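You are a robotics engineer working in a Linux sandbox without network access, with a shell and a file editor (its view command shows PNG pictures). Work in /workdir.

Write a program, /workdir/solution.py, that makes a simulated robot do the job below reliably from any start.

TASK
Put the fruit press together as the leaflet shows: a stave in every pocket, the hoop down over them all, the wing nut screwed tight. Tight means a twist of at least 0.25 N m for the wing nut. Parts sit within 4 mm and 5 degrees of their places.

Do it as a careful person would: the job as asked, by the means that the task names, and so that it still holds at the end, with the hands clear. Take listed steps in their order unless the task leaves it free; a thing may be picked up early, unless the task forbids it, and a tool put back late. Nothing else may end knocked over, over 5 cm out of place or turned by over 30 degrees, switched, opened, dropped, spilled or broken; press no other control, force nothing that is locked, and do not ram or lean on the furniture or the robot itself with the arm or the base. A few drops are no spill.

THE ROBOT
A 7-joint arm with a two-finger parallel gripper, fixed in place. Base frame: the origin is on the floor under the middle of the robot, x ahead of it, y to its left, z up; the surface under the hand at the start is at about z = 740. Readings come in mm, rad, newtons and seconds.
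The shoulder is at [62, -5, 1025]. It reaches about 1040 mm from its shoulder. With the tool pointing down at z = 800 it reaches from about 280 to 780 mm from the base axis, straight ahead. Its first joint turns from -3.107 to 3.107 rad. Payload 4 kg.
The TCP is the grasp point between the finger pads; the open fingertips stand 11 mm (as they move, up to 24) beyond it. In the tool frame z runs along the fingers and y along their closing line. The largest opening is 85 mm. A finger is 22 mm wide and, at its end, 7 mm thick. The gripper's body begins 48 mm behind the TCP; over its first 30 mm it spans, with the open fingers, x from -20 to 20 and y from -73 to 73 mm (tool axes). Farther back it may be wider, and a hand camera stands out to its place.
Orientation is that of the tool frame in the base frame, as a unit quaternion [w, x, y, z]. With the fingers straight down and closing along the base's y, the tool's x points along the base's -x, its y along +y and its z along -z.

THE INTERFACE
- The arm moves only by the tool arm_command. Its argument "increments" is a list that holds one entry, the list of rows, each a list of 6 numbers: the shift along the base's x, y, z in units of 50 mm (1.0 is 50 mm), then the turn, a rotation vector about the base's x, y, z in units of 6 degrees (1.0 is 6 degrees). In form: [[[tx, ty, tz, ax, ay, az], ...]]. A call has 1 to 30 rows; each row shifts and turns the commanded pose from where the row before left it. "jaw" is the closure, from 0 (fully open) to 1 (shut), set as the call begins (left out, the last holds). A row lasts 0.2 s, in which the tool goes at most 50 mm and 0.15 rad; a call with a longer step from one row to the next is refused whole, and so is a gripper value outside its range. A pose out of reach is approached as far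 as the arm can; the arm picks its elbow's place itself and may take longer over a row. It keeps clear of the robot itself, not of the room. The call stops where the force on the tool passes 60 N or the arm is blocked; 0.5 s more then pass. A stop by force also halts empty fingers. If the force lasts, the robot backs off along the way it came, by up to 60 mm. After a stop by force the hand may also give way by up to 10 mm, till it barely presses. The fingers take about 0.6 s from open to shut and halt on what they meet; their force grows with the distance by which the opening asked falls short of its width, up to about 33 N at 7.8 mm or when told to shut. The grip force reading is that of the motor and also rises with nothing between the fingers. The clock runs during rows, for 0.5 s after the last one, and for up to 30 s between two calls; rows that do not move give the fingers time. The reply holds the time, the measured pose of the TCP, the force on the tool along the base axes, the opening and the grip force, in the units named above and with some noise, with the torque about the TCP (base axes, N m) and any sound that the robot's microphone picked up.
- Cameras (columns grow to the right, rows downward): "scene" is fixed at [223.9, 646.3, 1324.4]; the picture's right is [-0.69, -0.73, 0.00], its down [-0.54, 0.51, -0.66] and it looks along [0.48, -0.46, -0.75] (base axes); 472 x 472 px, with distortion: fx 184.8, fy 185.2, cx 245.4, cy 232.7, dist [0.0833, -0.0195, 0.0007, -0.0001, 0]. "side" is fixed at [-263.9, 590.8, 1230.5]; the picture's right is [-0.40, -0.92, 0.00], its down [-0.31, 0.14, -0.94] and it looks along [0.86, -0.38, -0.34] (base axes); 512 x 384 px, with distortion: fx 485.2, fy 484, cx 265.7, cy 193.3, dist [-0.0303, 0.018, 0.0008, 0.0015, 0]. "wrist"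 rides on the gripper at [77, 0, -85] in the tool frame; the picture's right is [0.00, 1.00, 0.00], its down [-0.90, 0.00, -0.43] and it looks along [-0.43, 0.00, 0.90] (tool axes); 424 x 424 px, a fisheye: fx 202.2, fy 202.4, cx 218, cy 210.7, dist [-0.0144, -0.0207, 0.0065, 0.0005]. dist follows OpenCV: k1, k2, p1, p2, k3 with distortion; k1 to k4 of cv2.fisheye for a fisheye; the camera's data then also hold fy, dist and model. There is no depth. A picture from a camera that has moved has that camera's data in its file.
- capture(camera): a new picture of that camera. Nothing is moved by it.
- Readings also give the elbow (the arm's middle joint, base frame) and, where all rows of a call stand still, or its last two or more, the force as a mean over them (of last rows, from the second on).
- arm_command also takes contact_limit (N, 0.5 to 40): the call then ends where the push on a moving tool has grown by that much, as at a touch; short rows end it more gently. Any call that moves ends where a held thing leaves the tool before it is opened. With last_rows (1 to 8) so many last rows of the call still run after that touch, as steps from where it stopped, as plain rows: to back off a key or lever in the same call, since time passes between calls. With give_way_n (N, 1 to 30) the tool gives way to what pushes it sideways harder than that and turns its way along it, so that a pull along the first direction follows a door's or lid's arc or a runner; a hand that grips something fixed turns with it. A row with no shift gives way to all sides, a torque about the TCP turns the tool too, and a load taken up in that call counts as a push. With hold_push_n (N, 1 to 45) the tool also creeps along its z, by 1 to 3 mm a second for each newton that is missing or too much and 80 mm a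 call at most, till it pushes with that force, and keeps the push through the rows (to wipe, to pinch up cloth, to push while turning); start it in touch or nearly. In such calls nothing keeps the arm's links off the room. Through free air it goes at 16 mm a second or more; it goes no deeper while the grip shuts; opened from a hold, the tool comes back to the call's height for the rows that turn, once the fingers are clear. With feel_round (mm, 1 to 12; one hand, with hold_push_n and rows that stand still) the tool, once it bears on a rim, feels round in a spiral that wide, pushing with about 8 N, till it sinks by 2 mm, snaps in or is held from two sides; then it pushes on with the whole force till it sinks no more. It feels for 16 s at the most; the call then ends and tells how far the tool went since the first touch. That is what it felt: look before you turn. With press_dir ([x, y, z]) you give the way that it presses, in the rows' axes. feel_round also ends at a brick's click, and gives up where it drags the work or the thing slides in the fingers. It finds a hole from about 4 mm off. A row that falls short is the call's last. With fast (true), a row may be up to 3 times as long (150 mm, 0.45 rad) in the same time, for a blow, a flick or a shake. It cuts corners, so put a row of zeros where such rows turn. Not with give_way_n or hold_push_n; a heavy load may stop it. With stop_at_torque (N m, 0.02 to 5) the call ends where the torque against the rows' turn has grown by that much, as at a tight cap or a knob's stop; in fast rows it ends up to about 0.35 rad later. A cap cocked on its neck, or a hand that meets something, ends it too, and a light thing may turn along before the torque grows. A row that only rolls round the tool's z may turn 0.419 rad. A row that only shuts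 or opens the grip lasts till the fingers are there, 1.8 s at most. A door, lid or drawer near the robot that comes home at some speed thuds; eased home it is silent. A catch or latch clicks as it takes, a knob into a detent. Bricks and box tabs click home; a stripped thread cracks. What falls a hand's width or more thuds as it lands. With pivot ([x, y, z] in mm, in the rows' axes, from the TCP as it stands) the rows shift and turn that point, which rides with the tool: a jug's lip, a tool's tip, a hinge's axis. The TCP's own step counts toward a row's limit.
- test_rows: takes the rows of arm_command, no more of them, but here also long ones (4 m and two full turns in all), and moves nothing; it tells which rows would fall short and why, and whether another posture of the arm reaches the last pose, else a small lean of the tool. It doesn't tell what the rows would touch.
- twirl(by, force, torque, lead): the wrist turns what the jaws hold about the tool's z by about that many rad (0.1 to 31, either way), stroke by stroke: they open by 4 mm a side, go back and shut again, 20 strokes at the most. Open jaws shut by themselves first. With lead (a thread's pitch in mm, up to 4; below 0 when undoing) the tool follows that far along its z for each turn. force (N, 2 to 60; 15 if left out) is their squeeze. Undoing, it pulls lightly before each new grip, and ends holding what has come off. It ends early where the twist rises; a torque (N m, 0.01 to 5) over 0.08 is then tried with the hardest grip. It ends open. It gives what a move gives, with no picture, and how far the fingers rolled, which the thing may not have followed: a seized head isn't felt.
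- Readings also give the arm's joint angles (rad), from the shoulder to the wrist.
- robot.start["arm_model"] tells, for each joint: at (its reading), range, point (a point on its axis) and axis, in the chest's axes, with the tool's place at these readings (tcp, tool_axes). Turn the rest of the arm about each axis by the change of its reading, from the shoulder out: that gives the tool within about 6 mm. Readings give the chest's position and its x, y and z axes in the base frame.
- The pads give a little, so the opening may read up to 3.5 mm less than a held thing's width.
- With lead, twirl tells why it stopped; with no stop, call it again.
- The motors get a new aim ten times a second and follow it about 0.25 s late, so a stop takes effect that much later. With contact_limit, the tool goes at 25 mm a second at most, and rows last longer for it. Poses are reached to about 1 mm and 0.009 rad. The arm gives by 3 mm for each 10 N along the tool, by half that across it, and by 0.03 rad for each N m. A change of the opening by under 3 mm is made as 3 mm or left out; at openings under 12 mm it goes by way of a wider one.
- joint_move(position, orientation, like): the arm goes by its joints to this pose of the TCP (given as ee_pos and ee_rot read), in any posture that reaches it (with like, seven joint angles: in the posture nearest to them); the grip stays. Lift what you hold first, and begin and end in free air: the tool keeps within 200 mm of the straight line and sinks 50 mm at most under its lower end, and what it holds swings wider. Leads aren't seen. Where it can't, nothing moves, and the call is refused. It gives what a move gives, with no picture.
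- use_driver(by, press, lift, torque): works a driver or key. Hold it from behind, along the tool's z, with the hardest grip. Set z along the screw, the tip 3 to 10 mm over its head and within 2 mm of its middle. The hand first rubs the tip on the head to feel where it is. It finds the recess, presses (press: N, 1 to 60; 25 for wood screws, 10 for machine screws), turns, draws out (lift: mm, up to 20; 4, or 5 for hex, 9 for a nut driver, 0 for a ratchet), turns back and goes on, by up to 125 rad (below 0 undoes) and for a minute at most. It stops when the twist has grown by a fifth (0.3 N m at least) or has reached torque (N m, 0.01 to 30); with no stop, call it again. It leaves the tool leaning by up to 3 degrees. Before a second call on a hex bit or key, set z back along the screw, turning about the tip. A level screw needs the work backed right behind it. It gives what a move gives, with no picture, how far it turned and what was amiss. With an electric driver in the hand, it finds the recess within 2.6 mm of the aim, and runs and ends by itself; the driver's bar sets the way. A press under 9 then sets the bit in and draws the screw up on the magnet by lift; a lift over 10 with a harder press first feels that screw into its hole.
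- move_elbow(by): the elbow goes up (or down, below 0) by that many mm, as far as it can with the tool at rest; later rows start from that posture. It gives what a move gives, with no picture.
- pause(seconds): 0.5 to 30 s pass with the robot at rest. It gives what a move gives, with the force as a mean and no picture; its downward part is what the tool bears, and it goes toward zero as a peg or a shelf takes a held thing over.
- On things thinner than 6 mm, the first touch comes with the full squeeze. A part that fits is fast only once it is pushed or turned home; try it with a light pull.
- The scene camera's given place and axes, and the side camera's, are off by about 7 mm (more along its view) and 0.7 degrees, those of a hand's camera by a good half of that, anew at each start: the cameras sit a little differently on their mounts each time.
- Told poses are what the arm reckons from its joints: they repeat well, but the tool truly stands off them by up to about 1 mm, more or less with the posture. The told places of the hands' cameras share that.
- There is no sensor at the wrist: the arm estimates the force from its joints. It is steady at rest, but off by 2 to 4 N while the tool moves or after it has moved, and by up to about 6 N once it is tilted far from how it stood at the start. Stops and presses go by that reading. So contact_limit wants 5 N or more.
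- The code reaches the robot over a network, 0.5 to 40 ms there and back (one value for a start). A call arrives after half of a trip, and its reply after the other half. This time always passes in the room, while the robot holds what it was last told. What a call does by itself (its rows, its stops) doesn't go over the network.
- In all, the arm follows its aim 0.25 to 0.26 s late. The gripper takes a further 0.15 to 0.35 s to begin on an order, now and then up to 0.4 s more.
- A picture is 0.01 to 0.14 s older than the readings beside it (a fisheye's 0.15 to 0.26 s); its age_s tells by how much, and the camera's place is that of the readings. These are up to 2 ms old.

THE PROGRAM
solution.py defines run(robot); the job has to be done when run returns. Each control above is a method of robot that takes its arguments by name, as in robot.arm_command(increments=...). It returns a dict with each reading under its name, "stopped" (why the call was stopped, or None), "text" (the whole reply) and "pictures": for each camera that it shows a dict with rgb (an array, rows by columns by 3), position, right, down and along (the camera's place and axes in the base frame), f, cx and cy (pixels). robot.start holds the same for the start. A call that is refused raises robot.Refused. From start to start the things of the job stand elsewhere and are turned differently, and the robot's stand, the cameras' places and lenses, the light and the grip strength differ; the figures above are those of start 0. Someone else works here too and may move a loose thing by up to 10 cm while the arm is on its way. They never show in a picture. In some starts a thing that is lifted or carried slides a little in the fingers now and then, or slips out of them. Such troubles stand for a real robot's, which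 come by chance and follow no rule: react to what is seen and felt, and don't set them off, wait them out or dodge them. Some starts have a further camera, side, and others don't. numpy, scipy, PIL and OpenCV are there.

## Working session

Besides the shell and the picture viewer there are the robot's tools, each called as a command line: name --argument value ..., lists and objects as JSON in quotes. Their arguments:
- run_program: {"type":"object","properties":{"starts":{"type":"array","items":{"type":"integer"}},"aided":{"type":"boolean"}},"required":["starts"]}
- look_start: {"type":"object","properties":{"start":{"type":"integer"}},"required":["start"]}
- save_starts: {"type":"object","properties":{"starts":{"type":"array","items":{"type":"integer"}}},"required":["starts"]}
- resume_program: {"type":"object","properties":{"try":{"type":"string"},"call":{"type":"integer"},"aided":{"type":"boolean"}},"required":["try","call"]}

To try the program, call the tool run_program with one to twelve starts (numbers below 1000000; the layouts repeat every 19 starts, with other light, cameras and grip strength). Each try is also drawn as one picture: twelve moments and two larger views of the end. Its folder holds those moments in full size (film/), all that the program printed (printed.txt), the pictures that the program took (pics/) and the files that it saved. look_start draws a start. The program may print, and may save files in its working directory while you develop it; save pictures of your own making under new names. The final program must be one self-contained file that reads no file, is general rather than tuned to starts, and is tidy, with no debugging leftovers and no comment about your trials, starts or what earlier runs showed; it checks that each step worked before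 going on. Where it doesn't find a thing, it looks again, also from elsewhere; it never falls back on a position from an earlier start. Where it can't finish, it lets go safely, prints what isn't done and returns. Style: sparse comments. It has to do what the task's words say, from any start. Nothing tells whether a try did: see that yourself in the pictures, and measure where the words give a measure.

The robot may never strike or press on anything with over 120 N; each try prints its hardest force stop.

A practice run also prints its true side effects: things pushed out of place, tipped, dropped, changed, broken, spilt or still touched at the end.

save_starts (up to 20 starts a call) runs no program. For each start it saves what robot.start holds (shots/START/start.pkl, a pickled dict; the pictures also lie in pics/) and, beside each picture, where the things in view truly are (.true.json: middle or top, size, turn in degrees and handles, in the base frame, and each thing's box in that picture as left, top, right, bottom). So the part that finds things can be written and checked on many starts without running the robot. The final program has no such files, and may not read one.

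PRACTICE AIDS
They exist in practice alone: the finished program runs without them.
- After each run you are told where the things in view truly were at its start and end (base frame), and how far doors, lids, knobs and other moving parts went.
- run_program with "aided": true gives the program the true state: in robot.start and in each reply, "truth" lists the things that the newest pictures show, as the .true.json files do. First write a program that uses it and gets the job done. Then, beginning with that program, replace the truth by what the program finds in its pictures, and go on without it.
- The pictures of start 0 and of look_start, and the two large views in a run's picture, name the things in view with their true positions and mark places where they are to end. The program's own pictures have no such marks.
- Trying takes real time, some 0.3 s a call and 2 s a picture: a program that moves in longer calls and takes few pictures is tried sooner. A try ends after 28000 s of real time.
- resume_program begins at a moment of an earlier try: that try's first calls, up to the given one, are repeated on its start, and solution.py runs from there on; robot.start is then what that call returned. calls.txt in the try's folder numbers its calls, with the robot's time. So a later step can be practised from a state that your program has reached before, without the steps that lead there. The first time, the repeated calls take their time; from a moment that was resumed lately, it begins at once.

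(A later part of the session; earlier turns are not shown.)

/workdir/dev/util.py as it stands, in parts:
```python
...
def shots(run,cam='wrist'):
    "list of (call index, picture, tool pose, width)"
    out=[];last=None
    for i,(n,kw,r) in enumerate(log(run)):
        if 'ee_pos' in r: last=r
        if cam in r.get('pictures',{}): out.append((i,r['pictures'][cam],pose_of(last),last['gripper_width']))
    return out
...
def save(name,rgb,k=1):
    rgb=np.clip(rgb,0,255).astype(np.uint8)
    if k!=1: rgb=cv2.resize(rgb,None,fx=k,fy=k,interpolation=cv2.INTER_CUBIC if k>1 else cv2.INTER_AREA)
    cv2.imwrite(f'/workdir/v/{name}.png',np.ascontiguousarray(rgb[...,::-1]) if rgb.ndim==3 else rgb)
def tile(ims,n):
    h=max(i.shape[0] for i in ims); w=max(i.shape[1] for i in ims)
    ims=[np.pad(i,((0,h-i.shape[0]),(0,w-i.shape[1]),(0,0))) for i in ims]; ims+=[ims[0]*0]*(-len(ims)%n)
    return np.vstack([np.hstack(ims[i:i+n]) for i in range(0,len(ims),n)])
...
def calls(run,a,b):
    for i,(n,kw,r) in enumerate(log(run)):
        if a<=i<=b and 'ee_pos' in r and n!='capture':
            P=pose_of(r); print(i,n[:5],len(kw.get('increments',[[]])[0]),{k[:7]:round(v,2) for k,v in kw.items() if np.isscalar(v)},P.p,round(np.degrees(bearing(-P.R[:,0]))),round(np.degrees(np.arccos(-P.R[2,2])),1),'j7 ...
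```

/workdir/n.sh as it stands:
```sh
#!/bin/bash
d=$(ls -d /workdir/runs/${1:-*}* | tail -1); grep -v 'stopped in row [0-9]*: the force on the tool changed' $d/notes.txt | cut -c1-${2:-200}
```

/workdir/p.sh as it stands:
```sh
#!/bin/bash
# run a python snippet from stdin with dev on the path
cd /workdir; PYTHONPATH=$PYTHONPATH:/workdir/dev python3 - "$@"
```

run_program --starts '[176,177,178,179,180,181,182,183,184,185,186,187]'

```text
start 176: the program ran to its end; ended at 1033 s after 500 calls; force stops 0; side effects: none; picture: runs/025_start176/film.png
truly, at the start (base frame, mm): oak stave middle [305.0, 604.0, 800.0], turned -79.0 degrees; oak stave middle [314.0, 560.0, 800.0], turned -79.0 degrees; oak stave middle [322.0, 517.0, 800.0], turned -79.0 degrees; oak stave middle [330.0, 474.0, 800.0], turned -79.0 degrees; oak stave middle [339.0, 431.0, 800.0], turned -79.0 degrees; oak stave middle [364.0, 615.0, 800.0], turned -79.0 degrees; oak stave middle [373.0, 572.0, 800.0], turned -79.0 degrees; oak stave middle [381.0, 529.0, 800.0], turned -79.0 degrees; oak stave middle [389.0, 485.0, 800.0], turned -79.0 degrees; oak stave middle [398.0, 442.0, 800.0], turned -79.0 degrees; strainer disc middle [427.0, 155.0, 748.0], turned 145.0 degrees; press plate middle [675.0, -27.0, 757.0], turned 106.0 degrees; spacer block middle [647.0, 187.0, 768.0], turned -97.0 degrees; thrust washer middle [350.0, 214.0, 745.0], turned 73.0 degrees; top hoop middle [826.0, 124.0, 748.0], turned 71.0 degrees; wing nut middle [280.0, 291.0, 753.0], turned 148.0 degrees
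truly, at the end (base frame, mm): oak stave middle [588.0, 267.0, 823.0], turned -99.0 degrees; oak stave middle [571.0, 234.0, 823.0], turned -135.0 degrees; oak stave middle [540.0, 219.0, 823.0], turned -171.0 degrees; oak stave middle [504.0, 224.0, 823.0], turned -27.0 degrees; oak stave middle [479.0, 250.0, 823.0], turned -63.0 degrees; oak stave middle [582.0, 302.0, 823.0], turned -63.0 degrees; oak stave middle [557.0, 328.0, 823.0], turned -27.0 degrees; oak stave middle [521.0, 333.0, 823.0], turned -171.0 degrees; oak stave middle [490.0, 317.0, 823.0], turned -135.0 degrees; oak stave middle [473.0, 285.0, 823.0], turned -99.0 degrees; strainer disc middle [530.0, 276.0, 800.0], turned 166.0 degrees; press plate middle [531.0, 275.0, 825.0], turned 150.0 degrees; spacer block middle [530.0, 275.0, 870.0], turned -102.0 degrees; thrust washer middle [530.0, 276.0, 903.0], turned 70.0 degrees; top hoop middle [530.0, 276.0, 870.0], turned 154.0 degrees; wing nut middle [530.0, 276.0, 921.0], turned 133.0 degrees
The press is put together and the wing nut is tight.
calls 500 real 1112 s cpu 46 s

start 177: the program ran to its end; ended at 1001 s after 453 calls; force stops 0; side effects: none; picture: runs/025_start177/film.png
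truly, at the start (base frame, mm): oak stave middle [328.0, 487.0, 800.0], turned -24.0 degrees; oak stave middle [368.0, 468.0, 800.0], turned -24.0 degrees; oak stave middle [408.0, 450.0, 800.0], turned -24.0 degrees; oak stave middle [448.0, 432.0, 800.0], turned -24.0 degrees; oak stave middle [488.0, 414.0, 800.0], turned -24.0 degrees; oak stave middle [353.0, 541.0, 800.0], turned -24.0 degrees; oak stave middle [393.0, 523.0, 800.0], turned -24.0 degrees; oak stave middle [433.0, 505.0, 800.0], turned -24.0 degrees; oak stave middle [473.0, 487.0, 800.0], turned -24.0 degrees; oak stave middle [513.0, 468.0, 800.0], turned -24.0 degrees; strainer disc middle [655.0, 92.0, 748.0], turned 134.0 degrees; press plate middle [771.0, -30.0, 757.0], turned 23.0 degrees; spacer block middle [713.0, 197.0, 768.0], turned -11.0 degrees; thrust washer middle [497.0, 291.0, 745.0], turned -154.0 degrees; top hoop middle [883.0, 116.0, 748.0], turned 3.0 degrees; wing nut middle [320.0, 355.0, 753.0], turned 169.0 degrees
truly, at the end (base frame, mm): oak stave middle [584.0, 285.0, 823.0], turned -63.0 degrees; oak stave middle [610.0, 260.0, 823.0], turned -27.0 degrees; oak stave middle [579.0, 320.0, 823.0], turned -99.0 degrees; oak stave middle [645.0, 254.0, 823.0], turned 9.0 degrees; oak stave middle [596.0, 352.0, 823.0], turned 45.0 degrees; oak stave middle [677.0, 271.0, 823.0], turned 45.0 degrees; oak stave middle [628.0, 368.0, 823.0], turned -171.0 degrees; oak stave middle [693.0, 303.0, 823.0], turned 81.0 degrees; oak stave middle [662.0, 363.0, 823.0], turned -27.0 degrees; oak stave middle [688.0, 338.0, 823.0], turned -63.0 degrees; strainer disc middle [637.0, 311.0, 800.0], turned 130.0 degrees; press plate middle [636.0, 311.0, 825.0], turned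 56.0 degrees; spacer block middle [636.0, 312.0, 870.0], turned -13.0 degrees; thrust washer middle [636.0, 312.0, 903.0], turned 153.0 degrees; top hoop middle [637.0, 312.0, 870.0], turned 0.0 degrees; wing nut middle [636.0, 311.0, 921.0], turned 69.0 degrees
The press is put together and the wing nut is tight.
calls 453 real 1008 s cpu 46 s

start 178: the program ran to its end; ended at 1035 s after 487 calls; force stops 0; side effects: none; picture: runs/025_start178/film.png
truly, at the start (base frame, mm): oak stave middle [225.0, 487.0, 800.0], turned -23.0 degrees; oak stave middle [266.0, 471.0, 800.0], turned -23.0 degrees; oak stave middle [306.0, 454.0, 800.0], turned -23.0 degrees; oak stave middle [347.0, 437.0, 800.0], turned -23.0 degrees; oak stave middle [388.0, 420.0, 800.0], turned -23.0 degrees; oak stave middle [248.0, 543.0, 800.0], turned -23.0 degrees; oak stave middle [289.0, 526.0, 800.0], turned -23.0 degrees; oak stave middle [330.0, 509.0, 800.0], turned -23.0 degrees; oak stave middle [370.0, 492.0, 800.0], turned -23.0 degrees; oak stave middle [411.0, 475.0, 800.0], turned -23.0 degrees; strainer disc middle [380.0, 239.0, 748.0], turned 154.0 degrees; press plate middle [565.0, 122.0, 757.0], turned 141.0 degrees; spacer block middle [624.0, 265.0, 768.0], turned -134.0 degrees; thrust washer middle [459.0, 161.0, 745.0], turned -107.0 degrees; top hoop middle [780.0, 33.0, 748.0], turned 81.0 degrees; wing nut middle [221.0, 372.0, 753.0], turned 100.0 degrees
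truly, at the end (base frame, mm): oak stave middle [503.0, 295.0, 823.0], turned -27.0 degrees; oak stave middle [478.0, 320.0, 823.0], turned -63.0 degrees; oak stave middle [473.0, 355.0, 823.0], turned -99.0 degrees; oak stave middle [539.0, 290.0, 823.0], turned 9.0 degrees; oak stave middle [489.0, 387.0, 823.0], turned 45.0 degrees; oak stave middle [521.0, 404.0, 823.0], turned 9.0 degrees; oak stave middle [571.0, 305.0, 823.0], turned 45.0 degrees; oak stave middle [587.0, 338.0, 823.0], turned -99.0 degrees; oak stave middle [556.0, 398.0, 823.0], turned -27.0 degrees; oak stave middle [581.0, 373.0, 823.0], turned -63.0 degrees; strainer disc middle [530.0, 347.0, 800.0], turned 166.0 degrees; press plate middle [531.0, 346.0, 825.0], turned 126.0 degrees; spacer block middle [530.0, 346.0, 870.0], turned -137.0 degrees; thrust washer middle [530.0, 347.0, 903.0], turned -112.0 degrees; top hoop middle [530.0, 347.0, 870.0], turned 77.0 degrees; wing nut middle [530.0, 347.0, 921.0], turned 11.0 degrees
hoop: the hoop did not come up
The press is put together and the wing nut is tight.
calls 487 real 1011 s cpu 67 s

start 179: the program ran to its end; ended at 1130 s after 546 calls; force stops 0; side effects: none; picture: runs/025_start179/film.png
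truly, at the start (base frame, mm): oak stave middle [497.0, 266.0, 800.0], turned -106.0 degrees; oak stave middle [485.0, 224.0, 800.0], turned -106.0 degrees; oak stave middle [473.0, 181.0, 800.0], turned -106.0 degrees; oak stave middle [462.0, 139.0, 800.0], turned -106.0 degrees; oak stave middle [450.0, 96.0, 800.0], turned -106.0 degrees; oak stave middle [555.0, 250.0, 800.0], turned -106.0 degrees; oak stave middle [543.0, 207.0, 800.0], turned -106.0 degrees; oak stave middle [531.0, 165.0, 800.0], turned -106.0 degrees; oak stave middle [519.0, 123.0, 800.0], turned -106.0 degrees; oak stave middle [507.0, 80.0, 800.0], turned -106.0 degrees; strainer disc middle [507.0, -118.0, 748.0], turned 80.0 degrees; press plate middle [454.0, -281.0, 757.0], turned 136.0 degrees; spacer block middle [704.0, -91.0, 768.0], turned -170.0 degrees; thrust washer middle [453.0, 7.0, 745.0], turned -123.0 degrees; top hoop middle [751.0, -259.0, 748.0], turned 148.0 degrees; wing nut middle [566.0, 461.0, 753.0], turned -108.0 degrees
truly, at the end (base frame, mm): oak stave middle [654.0, 66.0, 823.0], turned -36.0 degrees; oak stave middle [620.0, 78.0, 823.0], turned 0.0 degrees; oak stave middle [586.0, -27.0, 823.0], turned 144.0 degrees; oak stave middle [565.0, 37.0, 823.0], turned -108.0 degrees; oak stave middle [565.0, 2.0, 823.0], turned -72.0 degrees; oak stave middle [675.0, 38.0, 823.0], turned -72.0 degrees; oak stave middle [675.0, 2.0, 823.0], turned -108.0 degrees; oak stave middle [654.0, -27.0, 823.0], turned -144.0 degrees; oak stave middle [620.0, -38.0, 823.0], turned 180.0 degrees; oak stave middle [586.0, 67.0, 823.0], turned -144.0 degrees; strainer disc middle [620.0, 19.0, 800.0], turned 60.0 degrees; press plate middle [620.0, 19.0, 825.0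], turned 136.0 degrees; spacer block middle [621.0, 20.0, 870.0], turned -150.0 degrees; thrust washer middle [621.0, 20.0, 903.0], turned -169.0 degrees; top hoop middle [620.0, 20.0, 870.0], turned -164.0 degrees; wing nut middle [620.0, 20.0, 921.0], turned 154.0 degrees
washer: the arm stopped: stopped in row 5: the held thing left the tool; the commanded pose is now the measured one
wing nut: the wing nut does not go in
The press is put together and the wing nut is tight.
calls 546 real 1137 s cpu 66 s

start 180: the program ran to its end; ended at 1178 s after 569 calls; force stops 0; side effects: none; picture: runs/025_start180/film.png
truly, at the start (base frame, mm): oak stave middle [678.0, 224.0, 800.0], turned -104.0 degrees; oak stave middle [667.0, 181.0, 800.0], turned -104.0 degrees; oak stave middle [656.0, 138.0, 800.0], turned -104.0 degrees; oak stave middle [645.0, 96.0, 800.0], turned -104.0 degrees; oak stave middle [634.0, 53.0, 800.0], turned -104.0 degrees; oak stave middle [736.0, 209.0, 800.0], turned -104.0 degrees; oak stave middle [725.0, 166.0, 800.0], turned -104.0 degrees; oak stave middle [714.0, 124.0, 800.0], turned -104.0 degrees; oak stave middle [703.0, 81.0, 800.0], turned -104.0 degrees; oak stave middle [693.0, 38.0, 800.0], turned -104.0 degrees; strainer disc middle [522.0, -325.0, 748.0], turned -10.0 degrees; press plate middle [631.0, -559.0, 757.0], turned -146.0 degrees; spacer block middle [574.0, -95.0, 768.0], turned 40.0 degrees; thrust washer middle [656.0, -294.0, 745.0], turned -177.0 degrees; top hoop middle [809.0, -463.0, 748.0], turned 95.0 degrees; wing nut middle [478.0, -164.0, 753.0], turned -101.0 degrees
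truly, at the end (base frame, mm): oak stave middle [704.0, -134.0, 823.0], turned -36.0 degrees; oak stave middle [636.0, -227.0, 823.0], turned 144.0 degrees; oak stave middle [636.0, -133.0, 823.0], turned -144.0 degrees; oak stave middle [615.0, -198.0, 823.0], turned -72.0 degrees; oak stave middle [615.0, -162.0, 823.0], turned -108.0 degrees; oak stave middle [725.0, -197.0, 823.0], turned -108.0 degrees; oak stave middle [725.0, -162.0, 823.0], turned -72.0 degrees; oak stave middle [704.0, -227.0, 823.0], turned -144.0 degrees; oak stave middle [670.0, -238.0, 823.0], turned 0.0 degrees; oak stave middle [670.0, -122.0, 823.0], turned -180.0 degrees; strainer disc middle [670.0, -180.0, 800.0], turned -9.0 degrees; press plate middle [669.0, -181.0, 825.0], turned -99.0 degrees; spacer block middle [670.0, -180.0, 870.0], turned 64.0 degrees; thrust washer middle [669.0, -180.0, 903.0], turned 147.0 degrees; top hoop middle [670.0, -182.0, 870.0], turned 72.0 degrees; wing nut middle [670.0, -180.0, 921.0], turned -136.0 degrees
press plate: the press plate did not come up
stave in pocket 2: the stave is not in the fingers
stave in pocket 2: the stave is not in the fingers
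The press is put together and the wing nut is tight.
calls 569 real 1242 s cpu 82 s

start 181: the program ran to its end; ended at 1032 s after 460 calls; force stops 0; side effects: none; picture: runs/025_start181/film.png
truly, at the start (base frame, mm): oak stave middle [286.0, 580.0, 800.0], turned -60.0 degrees; oak stave middle [308.0, 542.0, 800.0], turned -60.0 degrees; oak stave middle [330.0, 504.0, 800.0], turned -60.0 degrees; oak stave middle [353.0, 466.0, 800.0], turned -60.0 degrees; oak stave middle [375.0, 428.0, 800.0], turned -60.0 degrees; oak stave middle [338.0, 610.0, 800.0], turned -60.0 degrees; oak stave middle [360.0, 572.0, 800.0], turned -60.0 degrees; oak stave middle [382.0, 534.0, 800.0], turned -60.0 degrees; oak stave middle [404.0, 496.0, 800.0], turned -60.0 degrees; oak stave middle [427.0, 458.0, 800.0], turned -60.0 degrees; strainer disc middle [640.0, 206.0, 748.0], turned 54.0 degrees; press plate middle [800.0, 45.0, 757.0], turned -113.0 degrees; spacer block middle [461.0, 309.0, 768.0], turned 148.0 degrees; thrust washer middle [539.0, 435.0, 745.0], turned 46.0 degrees; top hoop middle [922.0, 211.0, 748.0], turned -163.0 degrees; wing nut middle [481.0, 603.0, 753.0], turned 33.0 degrees
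truly, at the end (base frame, mm): oak stave middle [592.0, 404.0, 823.0], turned 9.0 degrees; oak stave middle [560.0, 388.0, 823.0], turned -135.0 degrees; oak stave middle [544.0, 356.0, 823.0], turned -99.0 degrees; oak stave middle [575.0, 295.0, 823.0], turned -27.0 degrees; oak stave middle [549.0, 320.0, 823.0], turned -63.0 degrees; oak stave middle [653.0, 374.0, 823.0], turned -63.0 degrees; oak stave middle [627.0, 398.0, 823.0], turned 153.0 degrees; oak stave middle [658.0, 337.0, 823.0], turned -99.0 degrees; oak stave middle [642.0, 306.0, 823.0], turned 45.0 degrees; oak stave middle [610.0, 289.0, 823.0], turned -171.0 degrees; strainer disc middle [602.0, 347.0, 800.0], turned 51.0 degrees; press plate middle [601.0, 347.0, 825.0], turned -69.0 degrees; spacer block middle [601.0, 346.0, 870.0], turned 97.0 degrees; thrust washer middle [601.0, 346.0, 903.0], turned 66.0 degrees; top hoop middle [602.0, 347.0, 870.0], turned -104.0 degrees; wing nut middle [601.0, 347.0, 921.0], turned 25.0 degrees
The press is put together and the wing nut is tight.
calls 460 real 1012 s cpu 50 s

start 182: the program ran to its end; ended at 977 s after 456 calls; force stops 0; side effects: none; picture: runs/025_start182/film.png
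truly, at the start (base frame, mm): oak stave middle [395.0, 525.0, 800.0], turned -51.0 degrees; oak stave middle [422.0, 490.0, 800.0], turned -51.0 degrees; oak stave middle [450.0, 456.0, 800.0], turned -51.0 degrees; oak stave middle [478.0, 422.0, 800.0], turned -51.0 degrees; oak stave middle [506.0, 388.0, 800.0], turned -51.0 degrees; oak stave middle [441.0, 562.0, 800.0], turned -51.0 degrees; oak stave middle [469.0, 528.0, 800.0], turned -51.0 degrees; oak stave middle [497.0, 494.0, 800.0], turned -51.0 degrees; oak stave middle [525.0, 460.0, 800.0], turned -51.0 degrees; oak stave middle [552.0, 426.0, 800.0], turned -51.0 degrees; strainer disc middle [359.0, 185.0, 748.0], turned -61.0 degrees; press plate middle [654.0, 82.0, 757.0], turned 106.0 degrees; spacer block middle [723.0, 177.0, 768.0], turned -32.0 degrees; thrust washer middle [737.0, -87.0, 745.0], turned -74.0 degrees; top hoop middle [876.0, 9.0, 748.0], turned 161.0 degrees; wing nut middle [386.0, 383.0, 753.0], turned 148.0 degrees
truly, at the end (base frame, mm): oak stave middle [575.0, 183.0, 823.0], turned 9.0 degrees; oak stave middle [525.0, 282.0, 823.0], turned -135.0 degrees; oak stave middle [539.0, 189.0, 823.0], turned -27.0 degrees; oak stave middle [508.0, 250.0, 823.0], turned -99.0 degrees; oak stave middle [514.0, 214.0, 823.0], turned -63.0 degrees; oak stave middle [617.0, 267.0, 823.0], turned -63.0 degrees; oak stave middle [623.0, 231.0, 823.0], turned -99.0 degrees; oak stave middle [592.0, 292.0, 823.0], turned -27.0 degrees; oak stave middle [606.0, 200.0, 823.0], turned 45.0 degrees; oak stave middle [557.0, 298.0, 823.0], turned -171.0 degrees; strainer disc middle [566.0, 241.0, 800.0], turned 17.0 degrees; press plate middle [566.0, 240.0, 825.0], turned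 115.0 degrees; spacer block middle [565.0, 241.0, 870.0], turned -48.0 degrees; thrust washer middle [566.0, 241.0, 903.0], turned -54.0 degrees; top hoop middle [565.0, 241.0, 870.0], turned -105.0 degrees; wing nut middle [566.0, 241.0, 921.0], turned 92.0 degrees
The press is put together and the wing nut is tight.
calls 456 real 959 s cpu 45 s

start 183: the program ran to its end; ended at 984 s after 467 calls; force stops 0; side effects: none; picture: runs/025_start183/film.png
truly, at the start (base frame, mm): oak stave middle [297.0, 528.0, 800.0], turned -31.0 degrees; oak stave middle [335.0, 505.0, 800.0], turned -31.0 degrees; oak stave middle [372.0, 482.0, 800.0], turned -31.0 degrees; oak stave middle [410.0, 459.0, 800.0], turned -31.0 degrees; oak stave middle [447.0, 436.0, 800.0], turned -31.0 degrees; oak stave middle [328.0, 579.0, 800.0], turned -31.0 degrees; oak stave middle [366.0, 556.0, 800.0], turned -31.0 degrees; oak stave middle [403.0, 533.0, 800.0], turned -31.0 degrees; oak stave middle [441.0, 511.0, 800.0], turned -31.0 degrees; oak stave middle [479.0, 488.0, 800.0], turned -31.0 degrees; strainer disc middle [580.0, 153.0, 748.0], turned 147.0 degrees; press plate middle [714.0, 21.0, 757.0], turned -116.0 degrees; spacer block middle [504.0, 53.0, 768.0], turned 116.0 degrees; thrust washer middle [448.0, 291.0, 745.0], turned -1.0 degrees; top hoop middle [904.0, 118.0, 748.0], turned -24.0 degrees; wing nut middle [303.0, 344.0, 753.0], turned 81.0 degrees
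truly, at the end (base frame, mm): oak stave middle [575.0, 254.0, 823.0], turned -171.0 degrees; oak stave middle [514.0, 285.0, 823.0], turned -63.0 degrees; oak stave middle [539.0, 260.0, 823.0], turned -27.0 degrees; oak stave middle [508.0, 321.0, 823.0], turned -99.0 degrees; oak stave middle [525.0, 352.0, 823.0], turned -135.0 degrees; oak stave middle [592.0, 363.0, 823.0], turned -27.0 degrees; oak stave middle [606.0, 270.0, 823.0], turned 45.0 degrees; oak stave middle [556.0, 369.0, 823.0], turned 9.0 degrees; oak stave middle [623.0, 302.0, 823.0], turned -99.0 degrees; oak stave middle [616.0, 338.0, 823.0], turned -63.0 degrees; strainer disc middle [565.0, 312.0, 800.0], turned 139.0 degrees; press plate middle [566.0, 311.0, 825.0], turned -83.0 degrees; spacer block middle [565.0, 311.0, 870.0], turned 113.0 degrees; thrust washer middle [565.0, 311.0, 903.0], turned -16.0 degrees; top hoop middle [564.0, 311.0, 870.0], turned 33.0 degrees; wing nut middle [566.0, 311.0, 921.0], turned 30.0 degrees
The press is put together and the wing nut is tight.
calls 467 real 982 s cpu 52 s

start 184: the program ran to its end; ended at 1053 s after 504 calls; force stops 0; side effects: none; picture: runs/025_start184/film.png
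truly, at the start (base frame, mm): oak stave middle [537.0, 410.0, 800.0], turned -66.0 degrees; oak stave middle [555.0, 370.0, 800.0], turned -66.0 degrees; oak stave middle [572.0, 330.0, 800.0], turned -66.0 degrees; oak stave middle [590.0, 289.0, 800.0], turned -66.0 degrees; oak stave middle [608.0, 249.0, 800.0], turned -66.0 degrees; oak stave middle [592.0, 434.0, 800.0], turned -66.0 degrees; oak stave middle [610.0, 394.0, 800.0], turned -66.0 degrees; oak stave middle [627.0, 354.0, 800.0], turned -66.0 degrees; oak stave middle [645.0, 314.0, 800.0], turned -66.0 degrees; oak stave middle [663.0, 273.0, 800.0], turned -66.0 degrees; strainer disc middle [419.0, -157.0, 748.0], turned 12.0 degrees; press plate middle [412.0, -303.0, 757.0], turned -4.0 degrees; spacer block middle [683.0, -7.0, 768.0], turned -52.0 degrees; thrust washer middle [350.0, 107.0, 745.0], turned -167.0 degrees; top hoop middle [596.0, -188.0, 748.0], turned 4.0 degrees; wing nut middle [409.0, 201.0, 753.0], turned 19.0 degrees
truly, at the end (base frame, mm): oak stave middle [570.0, 12.0, 823.0], turned -180.0 degrees; oak stave middle [536.0, 117.0, 823.0], turned -144.0 degrees; oak stave middle [536.0, 24.0, 823.0], turned -36.0 degrees; oak stave middle [515.0, 88.0, 823.0], turned -108.0 degrees; oak stave middle [515.0, 52.0, 823.0], turned -72.0 degrees; oak stave middle [625.0, 88.0, 823.0], turned -72.0 degrees; oak stave middle [625.0, 52.0, 823.0], turned -108.0 degrees; oak stave middle [604.0, 117.0, 823.0], turned -36.0 degrees; oak stave middle [605.0, 23.0, 823.0], turned 36.0 degrees; oak stave middle [570.0, 128.0, 823.0], turned 180.0 degrees; strainer disc middle [571.0, 70.0, 800.0], turned 7.0 degrees; press plate middle [570.0, 70.0, 825.0], turned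 -4.0 degrees; spacer block middle [570.0, 70.0, 870.0], turned -40.0 degrees; thrust washer middle [570.0, 70.0, 903.0], turned 180.0 degrees; top hoop middle [569.0, 70.0, 870.0], turned 40.0 degrees; wing nut middle [570.0, 70.0, 921.0], turned -29.0 degrees
The press is put together and the wing nut is tight.
calls 504 real 1124 s cpu 48 s

start 185: the program ran to its end; ended at 1105 s after 523 calls; force stops 0; side effects: none; picture: runs/025_start185/film.png
truly, at the start (base frame, mm): oak stave middle [212.0, 635.0, 800.0], turned -36.0 degrees; oak stave middle [248.0, 609.0, 800.0], turned -36.0 degrees; oak stave middle [283.0, 583.0, 800.0], turned -36.0 degrees; oak stave middle [319.0, 557.0, 800.0], turned -36.0 degrees; oak stave middle [354.0, 531.0, 800.0], turned -36.0 degrees; oak stave middle [248.0, 683.0, 800.0], turned -36.0 degrees; oak stave middle [283.0, 657.0, 800.0], turned -36.0 degrees; oak stave middle [319.0, 631.0, 800.0], turned -36.0 degrees; oak stave middle [354.0, 605.0, 800.0], turned -36.0 degrees; oak stave middle [390.0, 579.0, 800.0], turned -36.0 degrees; strainer disc middle [437.0, 107.0, 748.0], turned -36.0 degrees; press plate middle [373.0, 256.0, 757.0], turned 168.0 degrees; spacer block middle [697.0, 181.0, 768.0], turned -123.0 degrees; thrust washer middle [567.0, 173.0, 745.0], turned -144.0 degrees; top hoop middle [557.0, -22.0, 748.0], turned -175.0 degrees; wing nut middle [248.0, 366.0, 753.0], turned -27.0 degrees
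truly, at the end (base frame, mm): oak stave middle [465.0, 341.0, 823.0], turned -135.0 degrees; oak stave middle [367.0, 391.0, 823.0], turned -99.0 degrees; oak stave middle [434.0, 325.0, 823.0], turned -171.0 degrees; oak stave middle [373.0, 356.0, 823.0], turned -63.0 degrees; oak stave middle [397.0, 330.0, 823.0], turned -27.0 degrees; oak stave middle [450.0, 434.0, 823.0], turned -27.0 degrees; oak stave middle [476.0, 409.0, 823.0], turned -63.0 degrees; oak stave middle [415.0, 439.0, 823.0], turned 9.0 degrees; oak stave middle [482.0, 373.0, 823.0], turned -99.0 degrees; oak stave middle [383.0, 423.0, 823.0], turned -135.0 degrees; strainer disc middle [424.0, 382.0, 800.0], turned -75.0 degrees; press plate middle [425.0, 382.0, 825.0], turned -153.0 degrees; spacer block middle [424.0, 382.0, 870.0], turned -95.0 degrees; thrust washer middle [424.0, 382.0, 903.0], turned -136.0 degrees; top hoop middle [424.0, 382.0, 870.0], turned -118.0 degrees; wing nut middle [424.0, 382.0, 921.0], turned -92.0 degrees
press plate: the press plate is not where it was
The press is put together and the wing nut is tight.
calls 523 real 1168 s cpu 68 s

start 186: the program ran to its end; ended at 1467 s after 666 calls; force stops 0; side effects: none; picture: runs/025_start186/film.png
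truly, at the start (base frame, mm): oak stave middle [389.0, -51.0, 800.0], turned -81.0 degrees; oak stave middle [396.0, -95.0, 800.0], turned -81.0 degrees; oak stave middle [403.0, -138.0, 800.0], turned -81.0 degrees; oak stave middle [411.0, -181.0, 800.0], turned -81.0 degrees; oak stave middle [418.0, -225.0, 800.0], turned -81.0 degrees; oak stave middle [449.0, -41.0, 800.0], turned -81.0 degrees; oak stave middle [456.0, -85.0, 800.0], turned -81.0 degrees; oak stave middle [463.0, -128.0, 800.0], turned -81.0 degrees; oak stave middle [470.0, -172.0, 800.0], turned -81.0 degrees; oak stave middle [477.0, -215.0, 800.0], turned -81.0 degrees; strainer disc middle [397.0, -681.0, 748.0], turned 1.0 degrees; press plate middle [430.0, -371.0, 757.0], turned 70.0 degrees; spacer block middle [639.0, -424.0, 768.0], turned 9.0 degrees; thrust washer middle [644.0, -170.0, 745.0], turned -26.0 degrees; top hoop middle [641.0, -573.0, 748.0], turned -58.0 degrees; wing nut middle [553.0, -46.0, 753.0], turned -126.0 degrees
truly, at the end (base frame, mm): oak stave middle [515.0, -312.0, 823.0], turned -108.0 degrees; oak stave middle [536.0, -283.0, 823.0], turned -144.0 degrees; oak stave middle [515.0, -347.0, 823.0], turned -72.0 degrees; oak stave middle [536.0, -377.0, 823.0], turned -36.0 degrees; oak stave middle [625.0, -312.0, 823.0], turned -72.0 degrees; oak stave middle [570.0, -272.0, 823.0], turned 0.0 degrees; oak stave middle [604.0, -284.0, 823.0], turned 144.0 degrees; oak stave middle [570.0, -388.0, 823.0], turned 0.0 degrees; oak stave middle [604.0, -376.0, 823.0], turned -144.0 degrees; oak stave middle [625.0, -348.0, 823.0], turned -108.0 degrees; strainer disc middle [570.0, -330.0, 800.0], turned 60.0 degrees; press plate middle [570.0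, -330.0, 825.0], turned 58.0 degrees; spacer block middle [570.0, -330.0, 870.0], turned -14.0 degrees; thrust washer middle [570.0, -330.0, 903.0], turned 69.0 degrees; top hoop middle [570.0, -330.0, 870.0], turned -21.0 degrees; wing nut middle [570.0, -330.0, 921.0], turned 21.0 degrees
strainer: the strainer is not in the fingers
washer: the arm stopped: stopped in row 5: the held thing left the tool; the commanded pose is now the measured one
wing nut: the arm stopped: stopped in row 5: the held thing left the tool; the commanded pose is now the measured one
wing nut: the wing nut did not come up
The press is put together and the wing nut is tight.
calls 666 real 1441 s cpu 141 s

start 187: the program ran to its end; ended at 1094 s after 516 calls; force stops 0; side effects: none; picture: runs/025_start187/film.png
truly, at the start (base frame, mm): oak stave middle [252.0, 474.0, 800.0], turned -50.0 degrees; oak stave middle [281.0, 440.0, 800.0], turned -50.0 degrees; oak stave middle [309.0, 407.0, 800.0], turned -50.0 degrees; oak stave middle [337.0, 373.0, 800.0], turned -50.0 degrees; oak stave middle [366.0, 339.0, 800.0], turned -50.0 degrees; oak stave middle [298.0, 512.0, 800.0], turned -50.0 degrees; oak stave middle [326.0, 479.0, 800.0], turned -50.0 degrees; oak stave middle [355.0, 445.0, 800.0], turned -50.0 degrees; oak stave middle [383.0, 411.0, 800.0], turned -50.0 degrees; oak stave middle [411.0, 378.0, 800.0], turned -50.0 degrees; strainer disc middle [446.0, 164.0, 748.0], turned 98.0 degrees; press plate middle [614.0, -76.0, 757.0], turned -60.0 degrees; spacer block middle [475.0, 432.0, 768.0], turned -16.0 degrees; top hoop middle [784.0, 18.0, 748.0], turned -12.0 degrees; wing nut middle [306.0, 295.0, 753.0], turned 146.0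 degrees; stave holder middle [332.0, 426.0, 755.0], turned -50.0 degrees
truly, at the end (base frame, mm): oak stave middle [489.0, 317.0, 823.0], turned -135.0 degrees; oak stave middle [540.0, 219.0, 823.0], turned -171.0 degrees; oak stave middle [473.0, 285.0, 823.0], turned -99.0 degrees; oak stave middle [504.0, 224.0, 823.0], turned -27.0 degrees; oak stave middle [479.0, 249.0, 823.0], turned -63.0 degrees; oak stave middle [582.0, 303.0, 823.0], turned -63.0 degrees; oak stave middle [556.0, 328.0, 823.0], turned -27.0 degrees; oak stave middle [587.0, 267.0, 823.0], turned -99.0 degrees; oak stave middle [521.0, 333.0, 823.0], turned 9.0 degrees; oak stave middle [571.0, 235.0, 823.0], turned 45.0 degrees; strainer disc middle [531.0, 275.0, 800.0], turned 140.0 degrees; press plate middle [530.0, 276.0, 825.0], turned -4.0 degrees; spacer block middle [530.0, 276.0, 870.0], turned -43.0 degrees; thrust washer middle [531.0, 276.0, 903.0], turned -29.0 degrees; top hoop middle [530.0, 277.0, 870.0], turned 32.0 degrees; wing nut middle [530.0, 276.0, 921.0], turned 89.0 degrees
press plate: the press plate is not where it was
The press is put together and the wing nut is tight.
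calls 516 real 1156 s cpu 68 s
```

```bash
cd /workdir && for s in 176 177 178 179 180 181 182 183 184 185 186 187; do echo "$s: $(grep -h '] twist' runs/025_start$s/notes.txt | cut -c1-20) hops $(grep -c ' hop ' runs/025_start$s/notes.txt) aside $(grep -c 'aside to' runs/025_start$s/notes.txt) push $(grep -c ' push ' runs/025_start$s/notes.txt) closer $(grep -c 'sits .* 3 \[' runs/025_start$s/notes.txt)"; done; ./n.sh 025_start179 170 | grep -v -e ' cand ' -e colour -e nip -e stroke | sed -n '/TROUBLE washer/,$p'; echo; ./n.sh 025_start180 170 | grep -v -e ' cand ' -e colour -e nip -e stroke | grep -A14 -B3 'TROUBLE stave' | head -50
```

```text
176: [489] twist 1.01 0.0 hops 0 aside 0 push 0 closer 0
177: [442] twist 0.71 0.1 hops 0 aside 0 push 0 closer 0
178: [476] twist 0.860000 hops 0 aside 0 push 0 closer 1
179: [535] twist 0.88 0.0 hops 17 aside 0 push 0 closer 0
180: [558] twist 0.99 0.0 hops 2 aside 0 push 0 closer 0
181: [449] twist 0.66 0.1 hops 0 aside 0 push 0 closer 0
182: [445] twist 0.81 0.0 hops 0 aside 0 push 0 closer 0
183: [456] twist 0.909999 hops 0 aside 0 push 0 closer 1
184: [493] twist 0.830000 hops 0 aside 0 push 0 closer 0
185: [512] twist 0.93 -0. hops 0 aside 0 push 0 closer 1
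186: [655] twist 0.97 0.1 hops 0 aside 4 push 0 closer 0
187: [505] twist 1.04 -0. hops 0 aside 0 push 0 closer 0
[330] TROUBLE washer the arm stopped: stopped in row 5: the held thing left the tool; the commanded pose is now the measured one
[341]    tumbled washer [(array([449.,  -2., 744.]), 3, 0.87), (array([449.,  -2., 744.]), 178, 0.87), (array([449.,  -2., 744.]), 176, 0.87), (array([449.,  -2., 744.]),
[341]   noted washer [449.09  -1.81 745.  ] 0 
[345] washer seen [ 0.48 -0.21  0.  ] 0.81 grip 31.4 0.0 
[354] washer in hand [-0.09 -0.13 -0.07] 0.3 0.72  31.2
[359] washer seated [0.47 0.03 0.39]
[362]    sits washer 1 [-0.21  0.62 -0.78] 0.0 0.76 
[366] wing nut seen [-0.19  0.51  0.  ] 0.73 grip 30 0.0 
[375] wing nut in hand [ 1.2  -0.33  0.93] 0.2 0.56  30.0
[378] wing nut hop [0. 0. 0.] at [ 0.02 -0.06  3.39]
[380] wing nut hop [2.2 0.  0. ] at [ 0.67 -0.17  3.99]
[382] wing nut hop [1.1  1.91 0.  ] at [1.07 1.53 6.69]
[384] wing nut hop [-1.1   1.91  0.  ] at [ 0.38 -0.03  4.09]
[386] wing nut hop [-2.2  0.   0. ] at [-1.19 -0.07  5.39]
[388] wing nut hop [-1.1  -1.91  0.  ] at [-1.29 -0.22  6.59]
[390] wing nut hop [ 1.1  -1.91  0.  ] at [ 0.16 -0.12  6.69]
[392] wing nut hop [4.4 0.  0. ] at [3.   0.27 8.89]
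[394] wing nut hop [3.56 2.59 0.  ] at [ 3.3   2.42 10.79]
[396] wing nut hop [1.36 4.18 0.  ] at [ 1.8   3.22 10.89]
[398] wing nut hop [-1.36  4.18  0.  ] at [-1.04  4.57 13.49]
[400] wing nut hop [-3.56  2.59  0.  ] at [-3.33  2.87 13.69]
[402] wing nut hop [-4.4  0.   0. ] at [-4.33  0.77 13.69]
[404] wing nut hop [-3.56 -2.59  0.  ] at [-3.58 -2.63 13.59]
[406] wing nut hop [-1.36 -4.18  0.  ] at [-0.68 -2.77 11.59]
[408] wing nut hop [ 1.36 -4.18  0.  ] at [ 1.82 -2.27  9.89]
[410] wing nut hop [ 3.56 -2.59  0.  ] at [ 3.02 -1.73  9.29]
[410] TROUBLE wing nut the wing nut does not go in
[416] wing nut seated [-0.14  0.11  5.89]
[427]    tumbled wing nut [(array([ 500., -187.,  753.]), 176, 0.74), (array([ 501., -188.,  753.]), 175, 0.73), (array([ 500., -187.,  753.]), 177, 0.74), (array([ 500.,
[427]   noted wing nut [ 499.64 -187.54  753.  ] 0 
[431] wing nut seen [ 0.33 -0.11  0.  ] 0.75 grip 30 0.0 
[440] wing nut in hand [0.07 0.05 0.06] 0.2 0.64  30.0
[444] wing nut seated [ 0.43 -0.17  0.79]
[447]    sits wing nut 1 [-1.16 -0.   -1.6 ] 0.2 0.63 
[456] nut sighted [-0.5  -0.18 10.3 ] 0.69 
[524] stopped: stopped in row 7: the torque grew by the amount asked; the commanded pose is now the measured one
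[535] twist 0.88 0.01
[545] nut sighted [-0.09 -0.03  0.15] 0.67 
[545] DONE

[213] stave in pocket 8 seated [-0.03 -0.13  4.33]
[216]    sits stave in pocket 8 1 [-0.03 -0.05 -1.61] 0.4 0.73 
[220] stave in slot 7 seen [-1.17  3.    0.  ] 0.49 grip 10 0.0 
[224] TROUBLE stave in pocket 2 the stave is not in the fingers
[234]   noted holder [688.11 129.96 755.  ] 0 
[234]    socket 0.41 [736.5  201.99 800.42] 10.3 0.45
[234]    socket 0.42 [728.61 158.95 799.09] 9.5 0.55
[234]    socket 0.54 [714.98 126.11 800.28] 7.2 0.57
[234]    socket 0.48 [699.33  76.39 815.97] 7.8 0.51
[234]    socket 0.35 [691.72  42.24 805.03] 9.9 0.43
[234]    socket 0.38 [684.6  216.17 801.95] 11.6 0.6
[238] stave in slot 3 seen [-1.89 -3.95  0.  ] 0.69 grip 10 0.0 
[242] TROUBLE stave in pocket 2 the stave is not in the fingers
[252]   noted holder [687.85 129.77 755.  ] 0 
[252]    socket 0.43 [735.58 201.66 807.37] 9.8 0.46
[252]    socket 0.43 [727.   159.29 801.93] 9.8 0.56
[252]    socket 0.51 [713.05 126.64 816.03] 7.8 0.53
[252]    socket 0.47 [706.09  84.98 803.28] 9.7 0.53
[252]    socket 0.4 [692.18  40.17 801.1 ] 6.5 0.44
[252]    socket 0.4 [684.21 216.19 804.06] 9.3 0.62
[256] stave in slot 7 seen [-0.07  0.16  0.  ] 0.78 grip 10 0.0 
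[269] stave in pocket 2 seated [ 0.03 -0.35  3.23]
[272]    sits stave in pocket 2 1 [ 0.12  0.15 -1.  ] 0.5 0.72 
[277] stave in slot 8 seen [-0.11  0.29  0.  ] 0.71 grip 10 0.0 
[290] stave in pocket 9 seated [0.62 0.2  0.73]
[293]    sits stave in pocket 9 1 [ 0.16 -0.23 -1.57] 0.2 0.72 
[297] stave in slot 9 seen [0.29 0.78 0.  ] 0.75 grip 10 0.0 
```

```bash
cd /workdir && sed -n 1,70p dev/util.py | cut -c1-200 | grep -n 'def ' ; ./p.sh <<'E'
from util import *
run='025_start180'
calls(run,217,243)
S={i:(p,t,w) for i,p,t,w in shots(run)}
idx=[i for i in S if 198<=i<=256]; print(idx)
import cv2
ims=[cv2.putText(cv2.resize(np.ascontiguousarray(S[i][0]['rgb'][60:330,80:350]),None,fx=1.6,fy=1.6,interpolation=cv2.INTER_CUBIC),str(i),(5,20),0,.7,(255,0,0),2) for i in idx if i in (200,216,220,228,231,234,238,256)]
save(tile(ims,4),'v/a.png')
E
```

```text
4:def pose_of(r):
6:def log(run): return pickle.load(open(glob.glob(f'/workdir/runs/{run}/log.pkl')[0],'rb'))
7:def shots(run,cam='wrist'):
14:def truth(start):
19:def save(name,rgb,k=1):
23:def tile(ims,n):
27:def views(run,mount=None):
33:def overlay(v,bodies,k=3,centre=None,half=None,blockers=(),hidden=False):
44:def true_body(t):
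46:def state(run,tag):
49:def wviews(run,mount):
53:def survey(run):
57:def true_things_(s):
60:def calls(run,a,b):
217 arm_c 2 {'jaw': 0.74} [ 669.2 -122.   949.9] 180 0.1 j7 0.2 [-0.9 -1.7 -1.3] [ 0.23 -0.22 -0.08] 22.0 
218 joint 0 {} [662.5 208.4 936.1] -105 10.4 j7 0.85 [-0.3 -0.9  0.4] [ 0.17 -0.17 -0.03] 22.0 
219 arm_c 3 {} [662.8 207.8 935.9] -105 10.4 j7 0.85 [-0.3 -1.1  0.1] [ 0.18 -0.17 -0.02] 22.0 
221 arm_c 1 {} [663.1 211.5 935.1] -108 10.4 j7 0.8 [-0.8 -1.9 -0.9] [ 0.28 -0.29  0.11] 22.0 
222 arm_c 13 {'contact': 9} [665.7 201.4 881.8] -108 10.4 j7 0.8 [-2.  -1.8  1.1] [ 0.27 -0.46  0.15] 22.0 
223 arm_c 2 {'jaw': 1.0} [665.7 201.5 881.7] -108 10.4 j7 0.8 [-1.9 -1.4  1.2] [ 0.24 -0.44  0.16] 0.0 
224 arm_c 2 {'jaw': 0.74} [665.7 201.5 881.8] -108 10.4 j7 0.8 [-2.  -1.6  1. ] [ 0.24 -0.43  0.14] 22.0 
225 arm_c 7 {} [662.5 211.6 965.7] -108 10.4 j7 0.83 [ 0.  -0.6 -0.5] [ 0.16 -0.03  0.04] 22.0 
226 joint 0 {} [627.2  85.5 996.1] -144 0.1 j7 0.48 [ 0.1 -0.8  0.8] [ 0.22 -0.1   0.03] 22.0 
227 arm_c 3 {} [627.4  85.8 995.8] -144 0.3 j7 0.48 [ 0.  -0.9  0.5] [ 0.26 -0.15  0.02] 22.0 
229 joint 0 {} [595.1 111.4 988.8] -75 28.6 j7 1.14 [-0.5 -1.4  0. ] [ 0.41 -0.24  0.19] 22.0 
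230 arm_c 3 {} [595.  111.5 989. ] -76 28.5 j7 1.14 [-0.5 -1.5  0.2] [ 0.41 -0.24  0.2 ] 22.0 
232 joint 0 {} [ 649.8  136.7 1003.3] -169 9.1 j7 -0.04 [-1.4 -1.6 -0.2] [ 0.27 -0.28  0.03] 22.0 
233 arm_c 3 {} [ 649.8  136.8 1003.8] -169 9.0 j7 -0.04 [-1.4 -1.6 -0.2] [ 0.27 -0.27  0.  ] 22.0 
235 arm_c 2 {'jaw': 0.74} [ 649.8  136.9 1003.7] -169 9.0 j7 -0.04 [-1.4 -1.8 -0.2] [ 0.28 -0.29  0.01] 22.0 
236 joint 0 {} [717.7 121.3 911.3] -106 0.2 j7 1.11 [-1.3 -0.9 -0.4] [ 0.14 -0.25  0.05] 22.0 
237 arm_c 3 {} [717.9 121.3 911.7] -106 0.2 j7 1.11 [-1.3 -1.  -0.5] [ 0.14 -0.22  0.03] 22.0 
239 arm_c 1 {} [716.4 117.5 911.2] -105 0.2 j7 1.13 [-1.5 -1.9  0.3] [ 0.33 -0.36  0.03] 22.0 
240 arm_c 12 {'contact': 9} [715.8 117.5 861.4] -105 0.2 j7 1.12 [-0.8 -2.   1. ] [ 0.31 -0.23  0.22] 22.0 
241 arm_c 2 {'jaw': 1.0} [715.8 117.5 861.4] -105 0.2 j7 1.12 [-0.8 -1.8  0.8] [ 0.26 -0.21  0.23] 0.0 
242 arm_c 2 {'jaw': 0.74} [715.8 117.5 861.4] -105 0.2 j7 1.12 [-0.6 -1.7  0.8] [ 0.27 -0.2   0.22] 22.0 
243 arm_c 7 {} [716.1 117.8 941.6] -105 0.2 j7 1.13 [-0.9 -3.4  0. ] [ 0.64 -0.29  0.02] 22.0 
[200, 216, 220, 228, 231, 234, 238, 246, 249, 252, 256]Traceback (most recent call last):
  File "<stdin>", line 8, in <module>
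  File "/workdir/dev/util.py", line 20, in save
    rgb=np.clip(rgb,0,255).astype(np.uint8)
        ~~~~~~~^^^^^^^^^^^
    return _wrapfunc(a, 'clip', a_min, a_max, out=out, **kwargs)
    return _wrapit(obj, method, *args, **kwds)
    result = getattr(arr, method)(*args, **kwds)
    return um.clip(a, min, max, out=out, **kwargs)
           ~~~~~~~^^^^^^^^^^^^^^^^^^^^^^^^^^^^^^^^
numpy._core._exceptions._UFuncNoLoopError: ufunc 'clip' did not contain a loop with signature matching types (dtype('<U7'), dtype('int64'), dtype('int64')) -> None
```

```bash
cd /workdir && ./n.sh 025_start180 150 | grep -v -e ' cand ' -e colour | sed -n '/\[.*stave in slot/,/TROUBLE stave/p' | head -40; ./p.sh <<'E'
from util import *
run='025_start180'
S={i:(p,t,w) for i,p,t,w in shots(run)}
import cv2
ims=[cv2.putText(cv2.resize(np.ascontiguousarray(S[i][0]['rgb'][60:330,80:350]),None,fx=1.6,fy=1.6,interpolation=cv2.INTER_CUBIC),str(i),(5,20),0,.7,(255,0,0),2) for i in (200,220,228,231,238,256)]
save('a',tile(ims,3))
E
sed -n 19,22p dev/util.py; ls -t v | head -2
```

```text
[94] stave in slot 1 seen [-0.55 -0.17  0.  ] 0.77 grip 10 0.0 
[107] stave in pocket 5 seated [-0.01  0.14 -0.77]
[110]    sits stave in pocket 5 1 [ 0.3  -0.07 -0.92] 0.5 0.77 
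[114] stave in slot 2 seen [ 0.1  -0.21  0.  ] 0.78 grip 10 0.0 
[125] stave in pocket 6 hop [0. 0. 0.] at [ 0.33 -0.19 22.98]
[127] stave in pocket 6 hop [ 0.86 -2.66  0.  ] at [ 0.54 -2.25 22.78]
[131] stave in pocket 6 seated [-0.57  2.11  2.18]
[134]    sits stave in pocket 6 1 [-0.55 -0.05 -1.43] 0.7 0.64 
[138] stave in slot 3 seen [0.13 0.33 0.  ] 0.91 grip 10 0.0 
[151] stave in pocket 4 seated [-0.1   0.15  1.33]
[154]    sits stave in pocket 4 1 [-0.11  0.1  -0.93] 0.4 0.79 
[159] stave in slot 6 seen [ 1.11 -0.75  0.  ] 0.92 grip 10 0.0 
[172] stave in pocket 7 seated [ 0.18  0.02 -0.46]
[175]    sits stave in pocket 7 1 [-0.28 -0.36 -1.28] 0.2 0.74 
[179] stave in slot 4 seen [ 1.84 -1.46  0.  ] 0.85 grip 10 0.0 
[192] stave in pocket 3 seated [ 0.14 -0.03  2.13]
[195]    sits stave in pocket 3 1 [ 0.07 -0.36 -0.59] 0.5 0.8 
[200] stave in slot 5 seen [-0.02 -1.26  0.  ] 0.75 grip 10 0.0 
[213] stave in pocket 8 seated [-0.03 -0.13  4.33]
[216]    sits stave in pocket 8 1 [-0.03 -0.05 -1.61] 0.4 0.73 
[220] stave in slot 7 seen [-1.17  3.    0.  ] 0.49 grip 10 0.0 
[224] TROUBLE stave in pocket 2 the stave is not in the fingers
[238] stave in slot 3 seen [-1.89 -3.95  0.  ] 0.69 grip 10 0.0 
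[242] TROUBLE stave in pocket 2 the stave is not in the fingers
[256] stave in slot 7 seen [-0.07  0.16  0.  ] 0.78 grip 10 0.0 
[269] stave in pocket 2 seated [ 0.03 -0.35  3.23]
[272]    sits stave in pocket 2 1 [ 0.12  0.15 -1.  ] 0.5 0.72 
[277] stave in slot 8 seen [-0.11  0.29  0.  ] 0.71 grip 10 0.0 
[290] stave in pocket 9 seated [0.62 0.2  0.73]
[293]    sits stave in pocket 9 1 [ 0.16 -0.23 -1.57] 0.2 0.72 
[297] stave in slot 9 seen [0.29 0.78 0.  ] 0.75 grip 10 0.0 
[310] stave in pocket 1 seated [0.2  0.35 0.43]
[313]    sits stave in pocket 1 1 [-0.   -0.13 -1.21] 0.3 0.88 
[318] stave in slot 10 seen [0.08 0.33 0.  ] 0.87 grip 10 0.0 
[331] stave in pocket 10 seated [-0.03 -0.26  0.73]
[334]    sits stave in pocket 10 1 [ 0.08 -0.1  -1.08] 0.6 0.8 
[339] hoop seen [1.7  0.21 0.  ] 0.68 grip 18.2 30.0 
[348] hoop in hand [1.42 0.57 0.75] 0.1 0.82  18.0
[352] hoop seated [0.5  0.68 0.41]
[353] hoop centre [-1.05  0.77  0.  ] 0.81 
def save(name,rgb,k=1):
    rgb=np.clip(rgb,0,255).astype(np.uint8)
    if k!=1: rgb=cv2.resize(rgb,None,fx=k,fy=k,interpolation=cv2.INTER_CUBIC if k>1 else cv2.INTER_AREA)
    cv2.imwrite(f'/workdir/v/{name}.png',np.ascontiguousarray(rgb[...,::-1]) if rgb.ndim==3 else rgb)
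a.png
o1.txt
```

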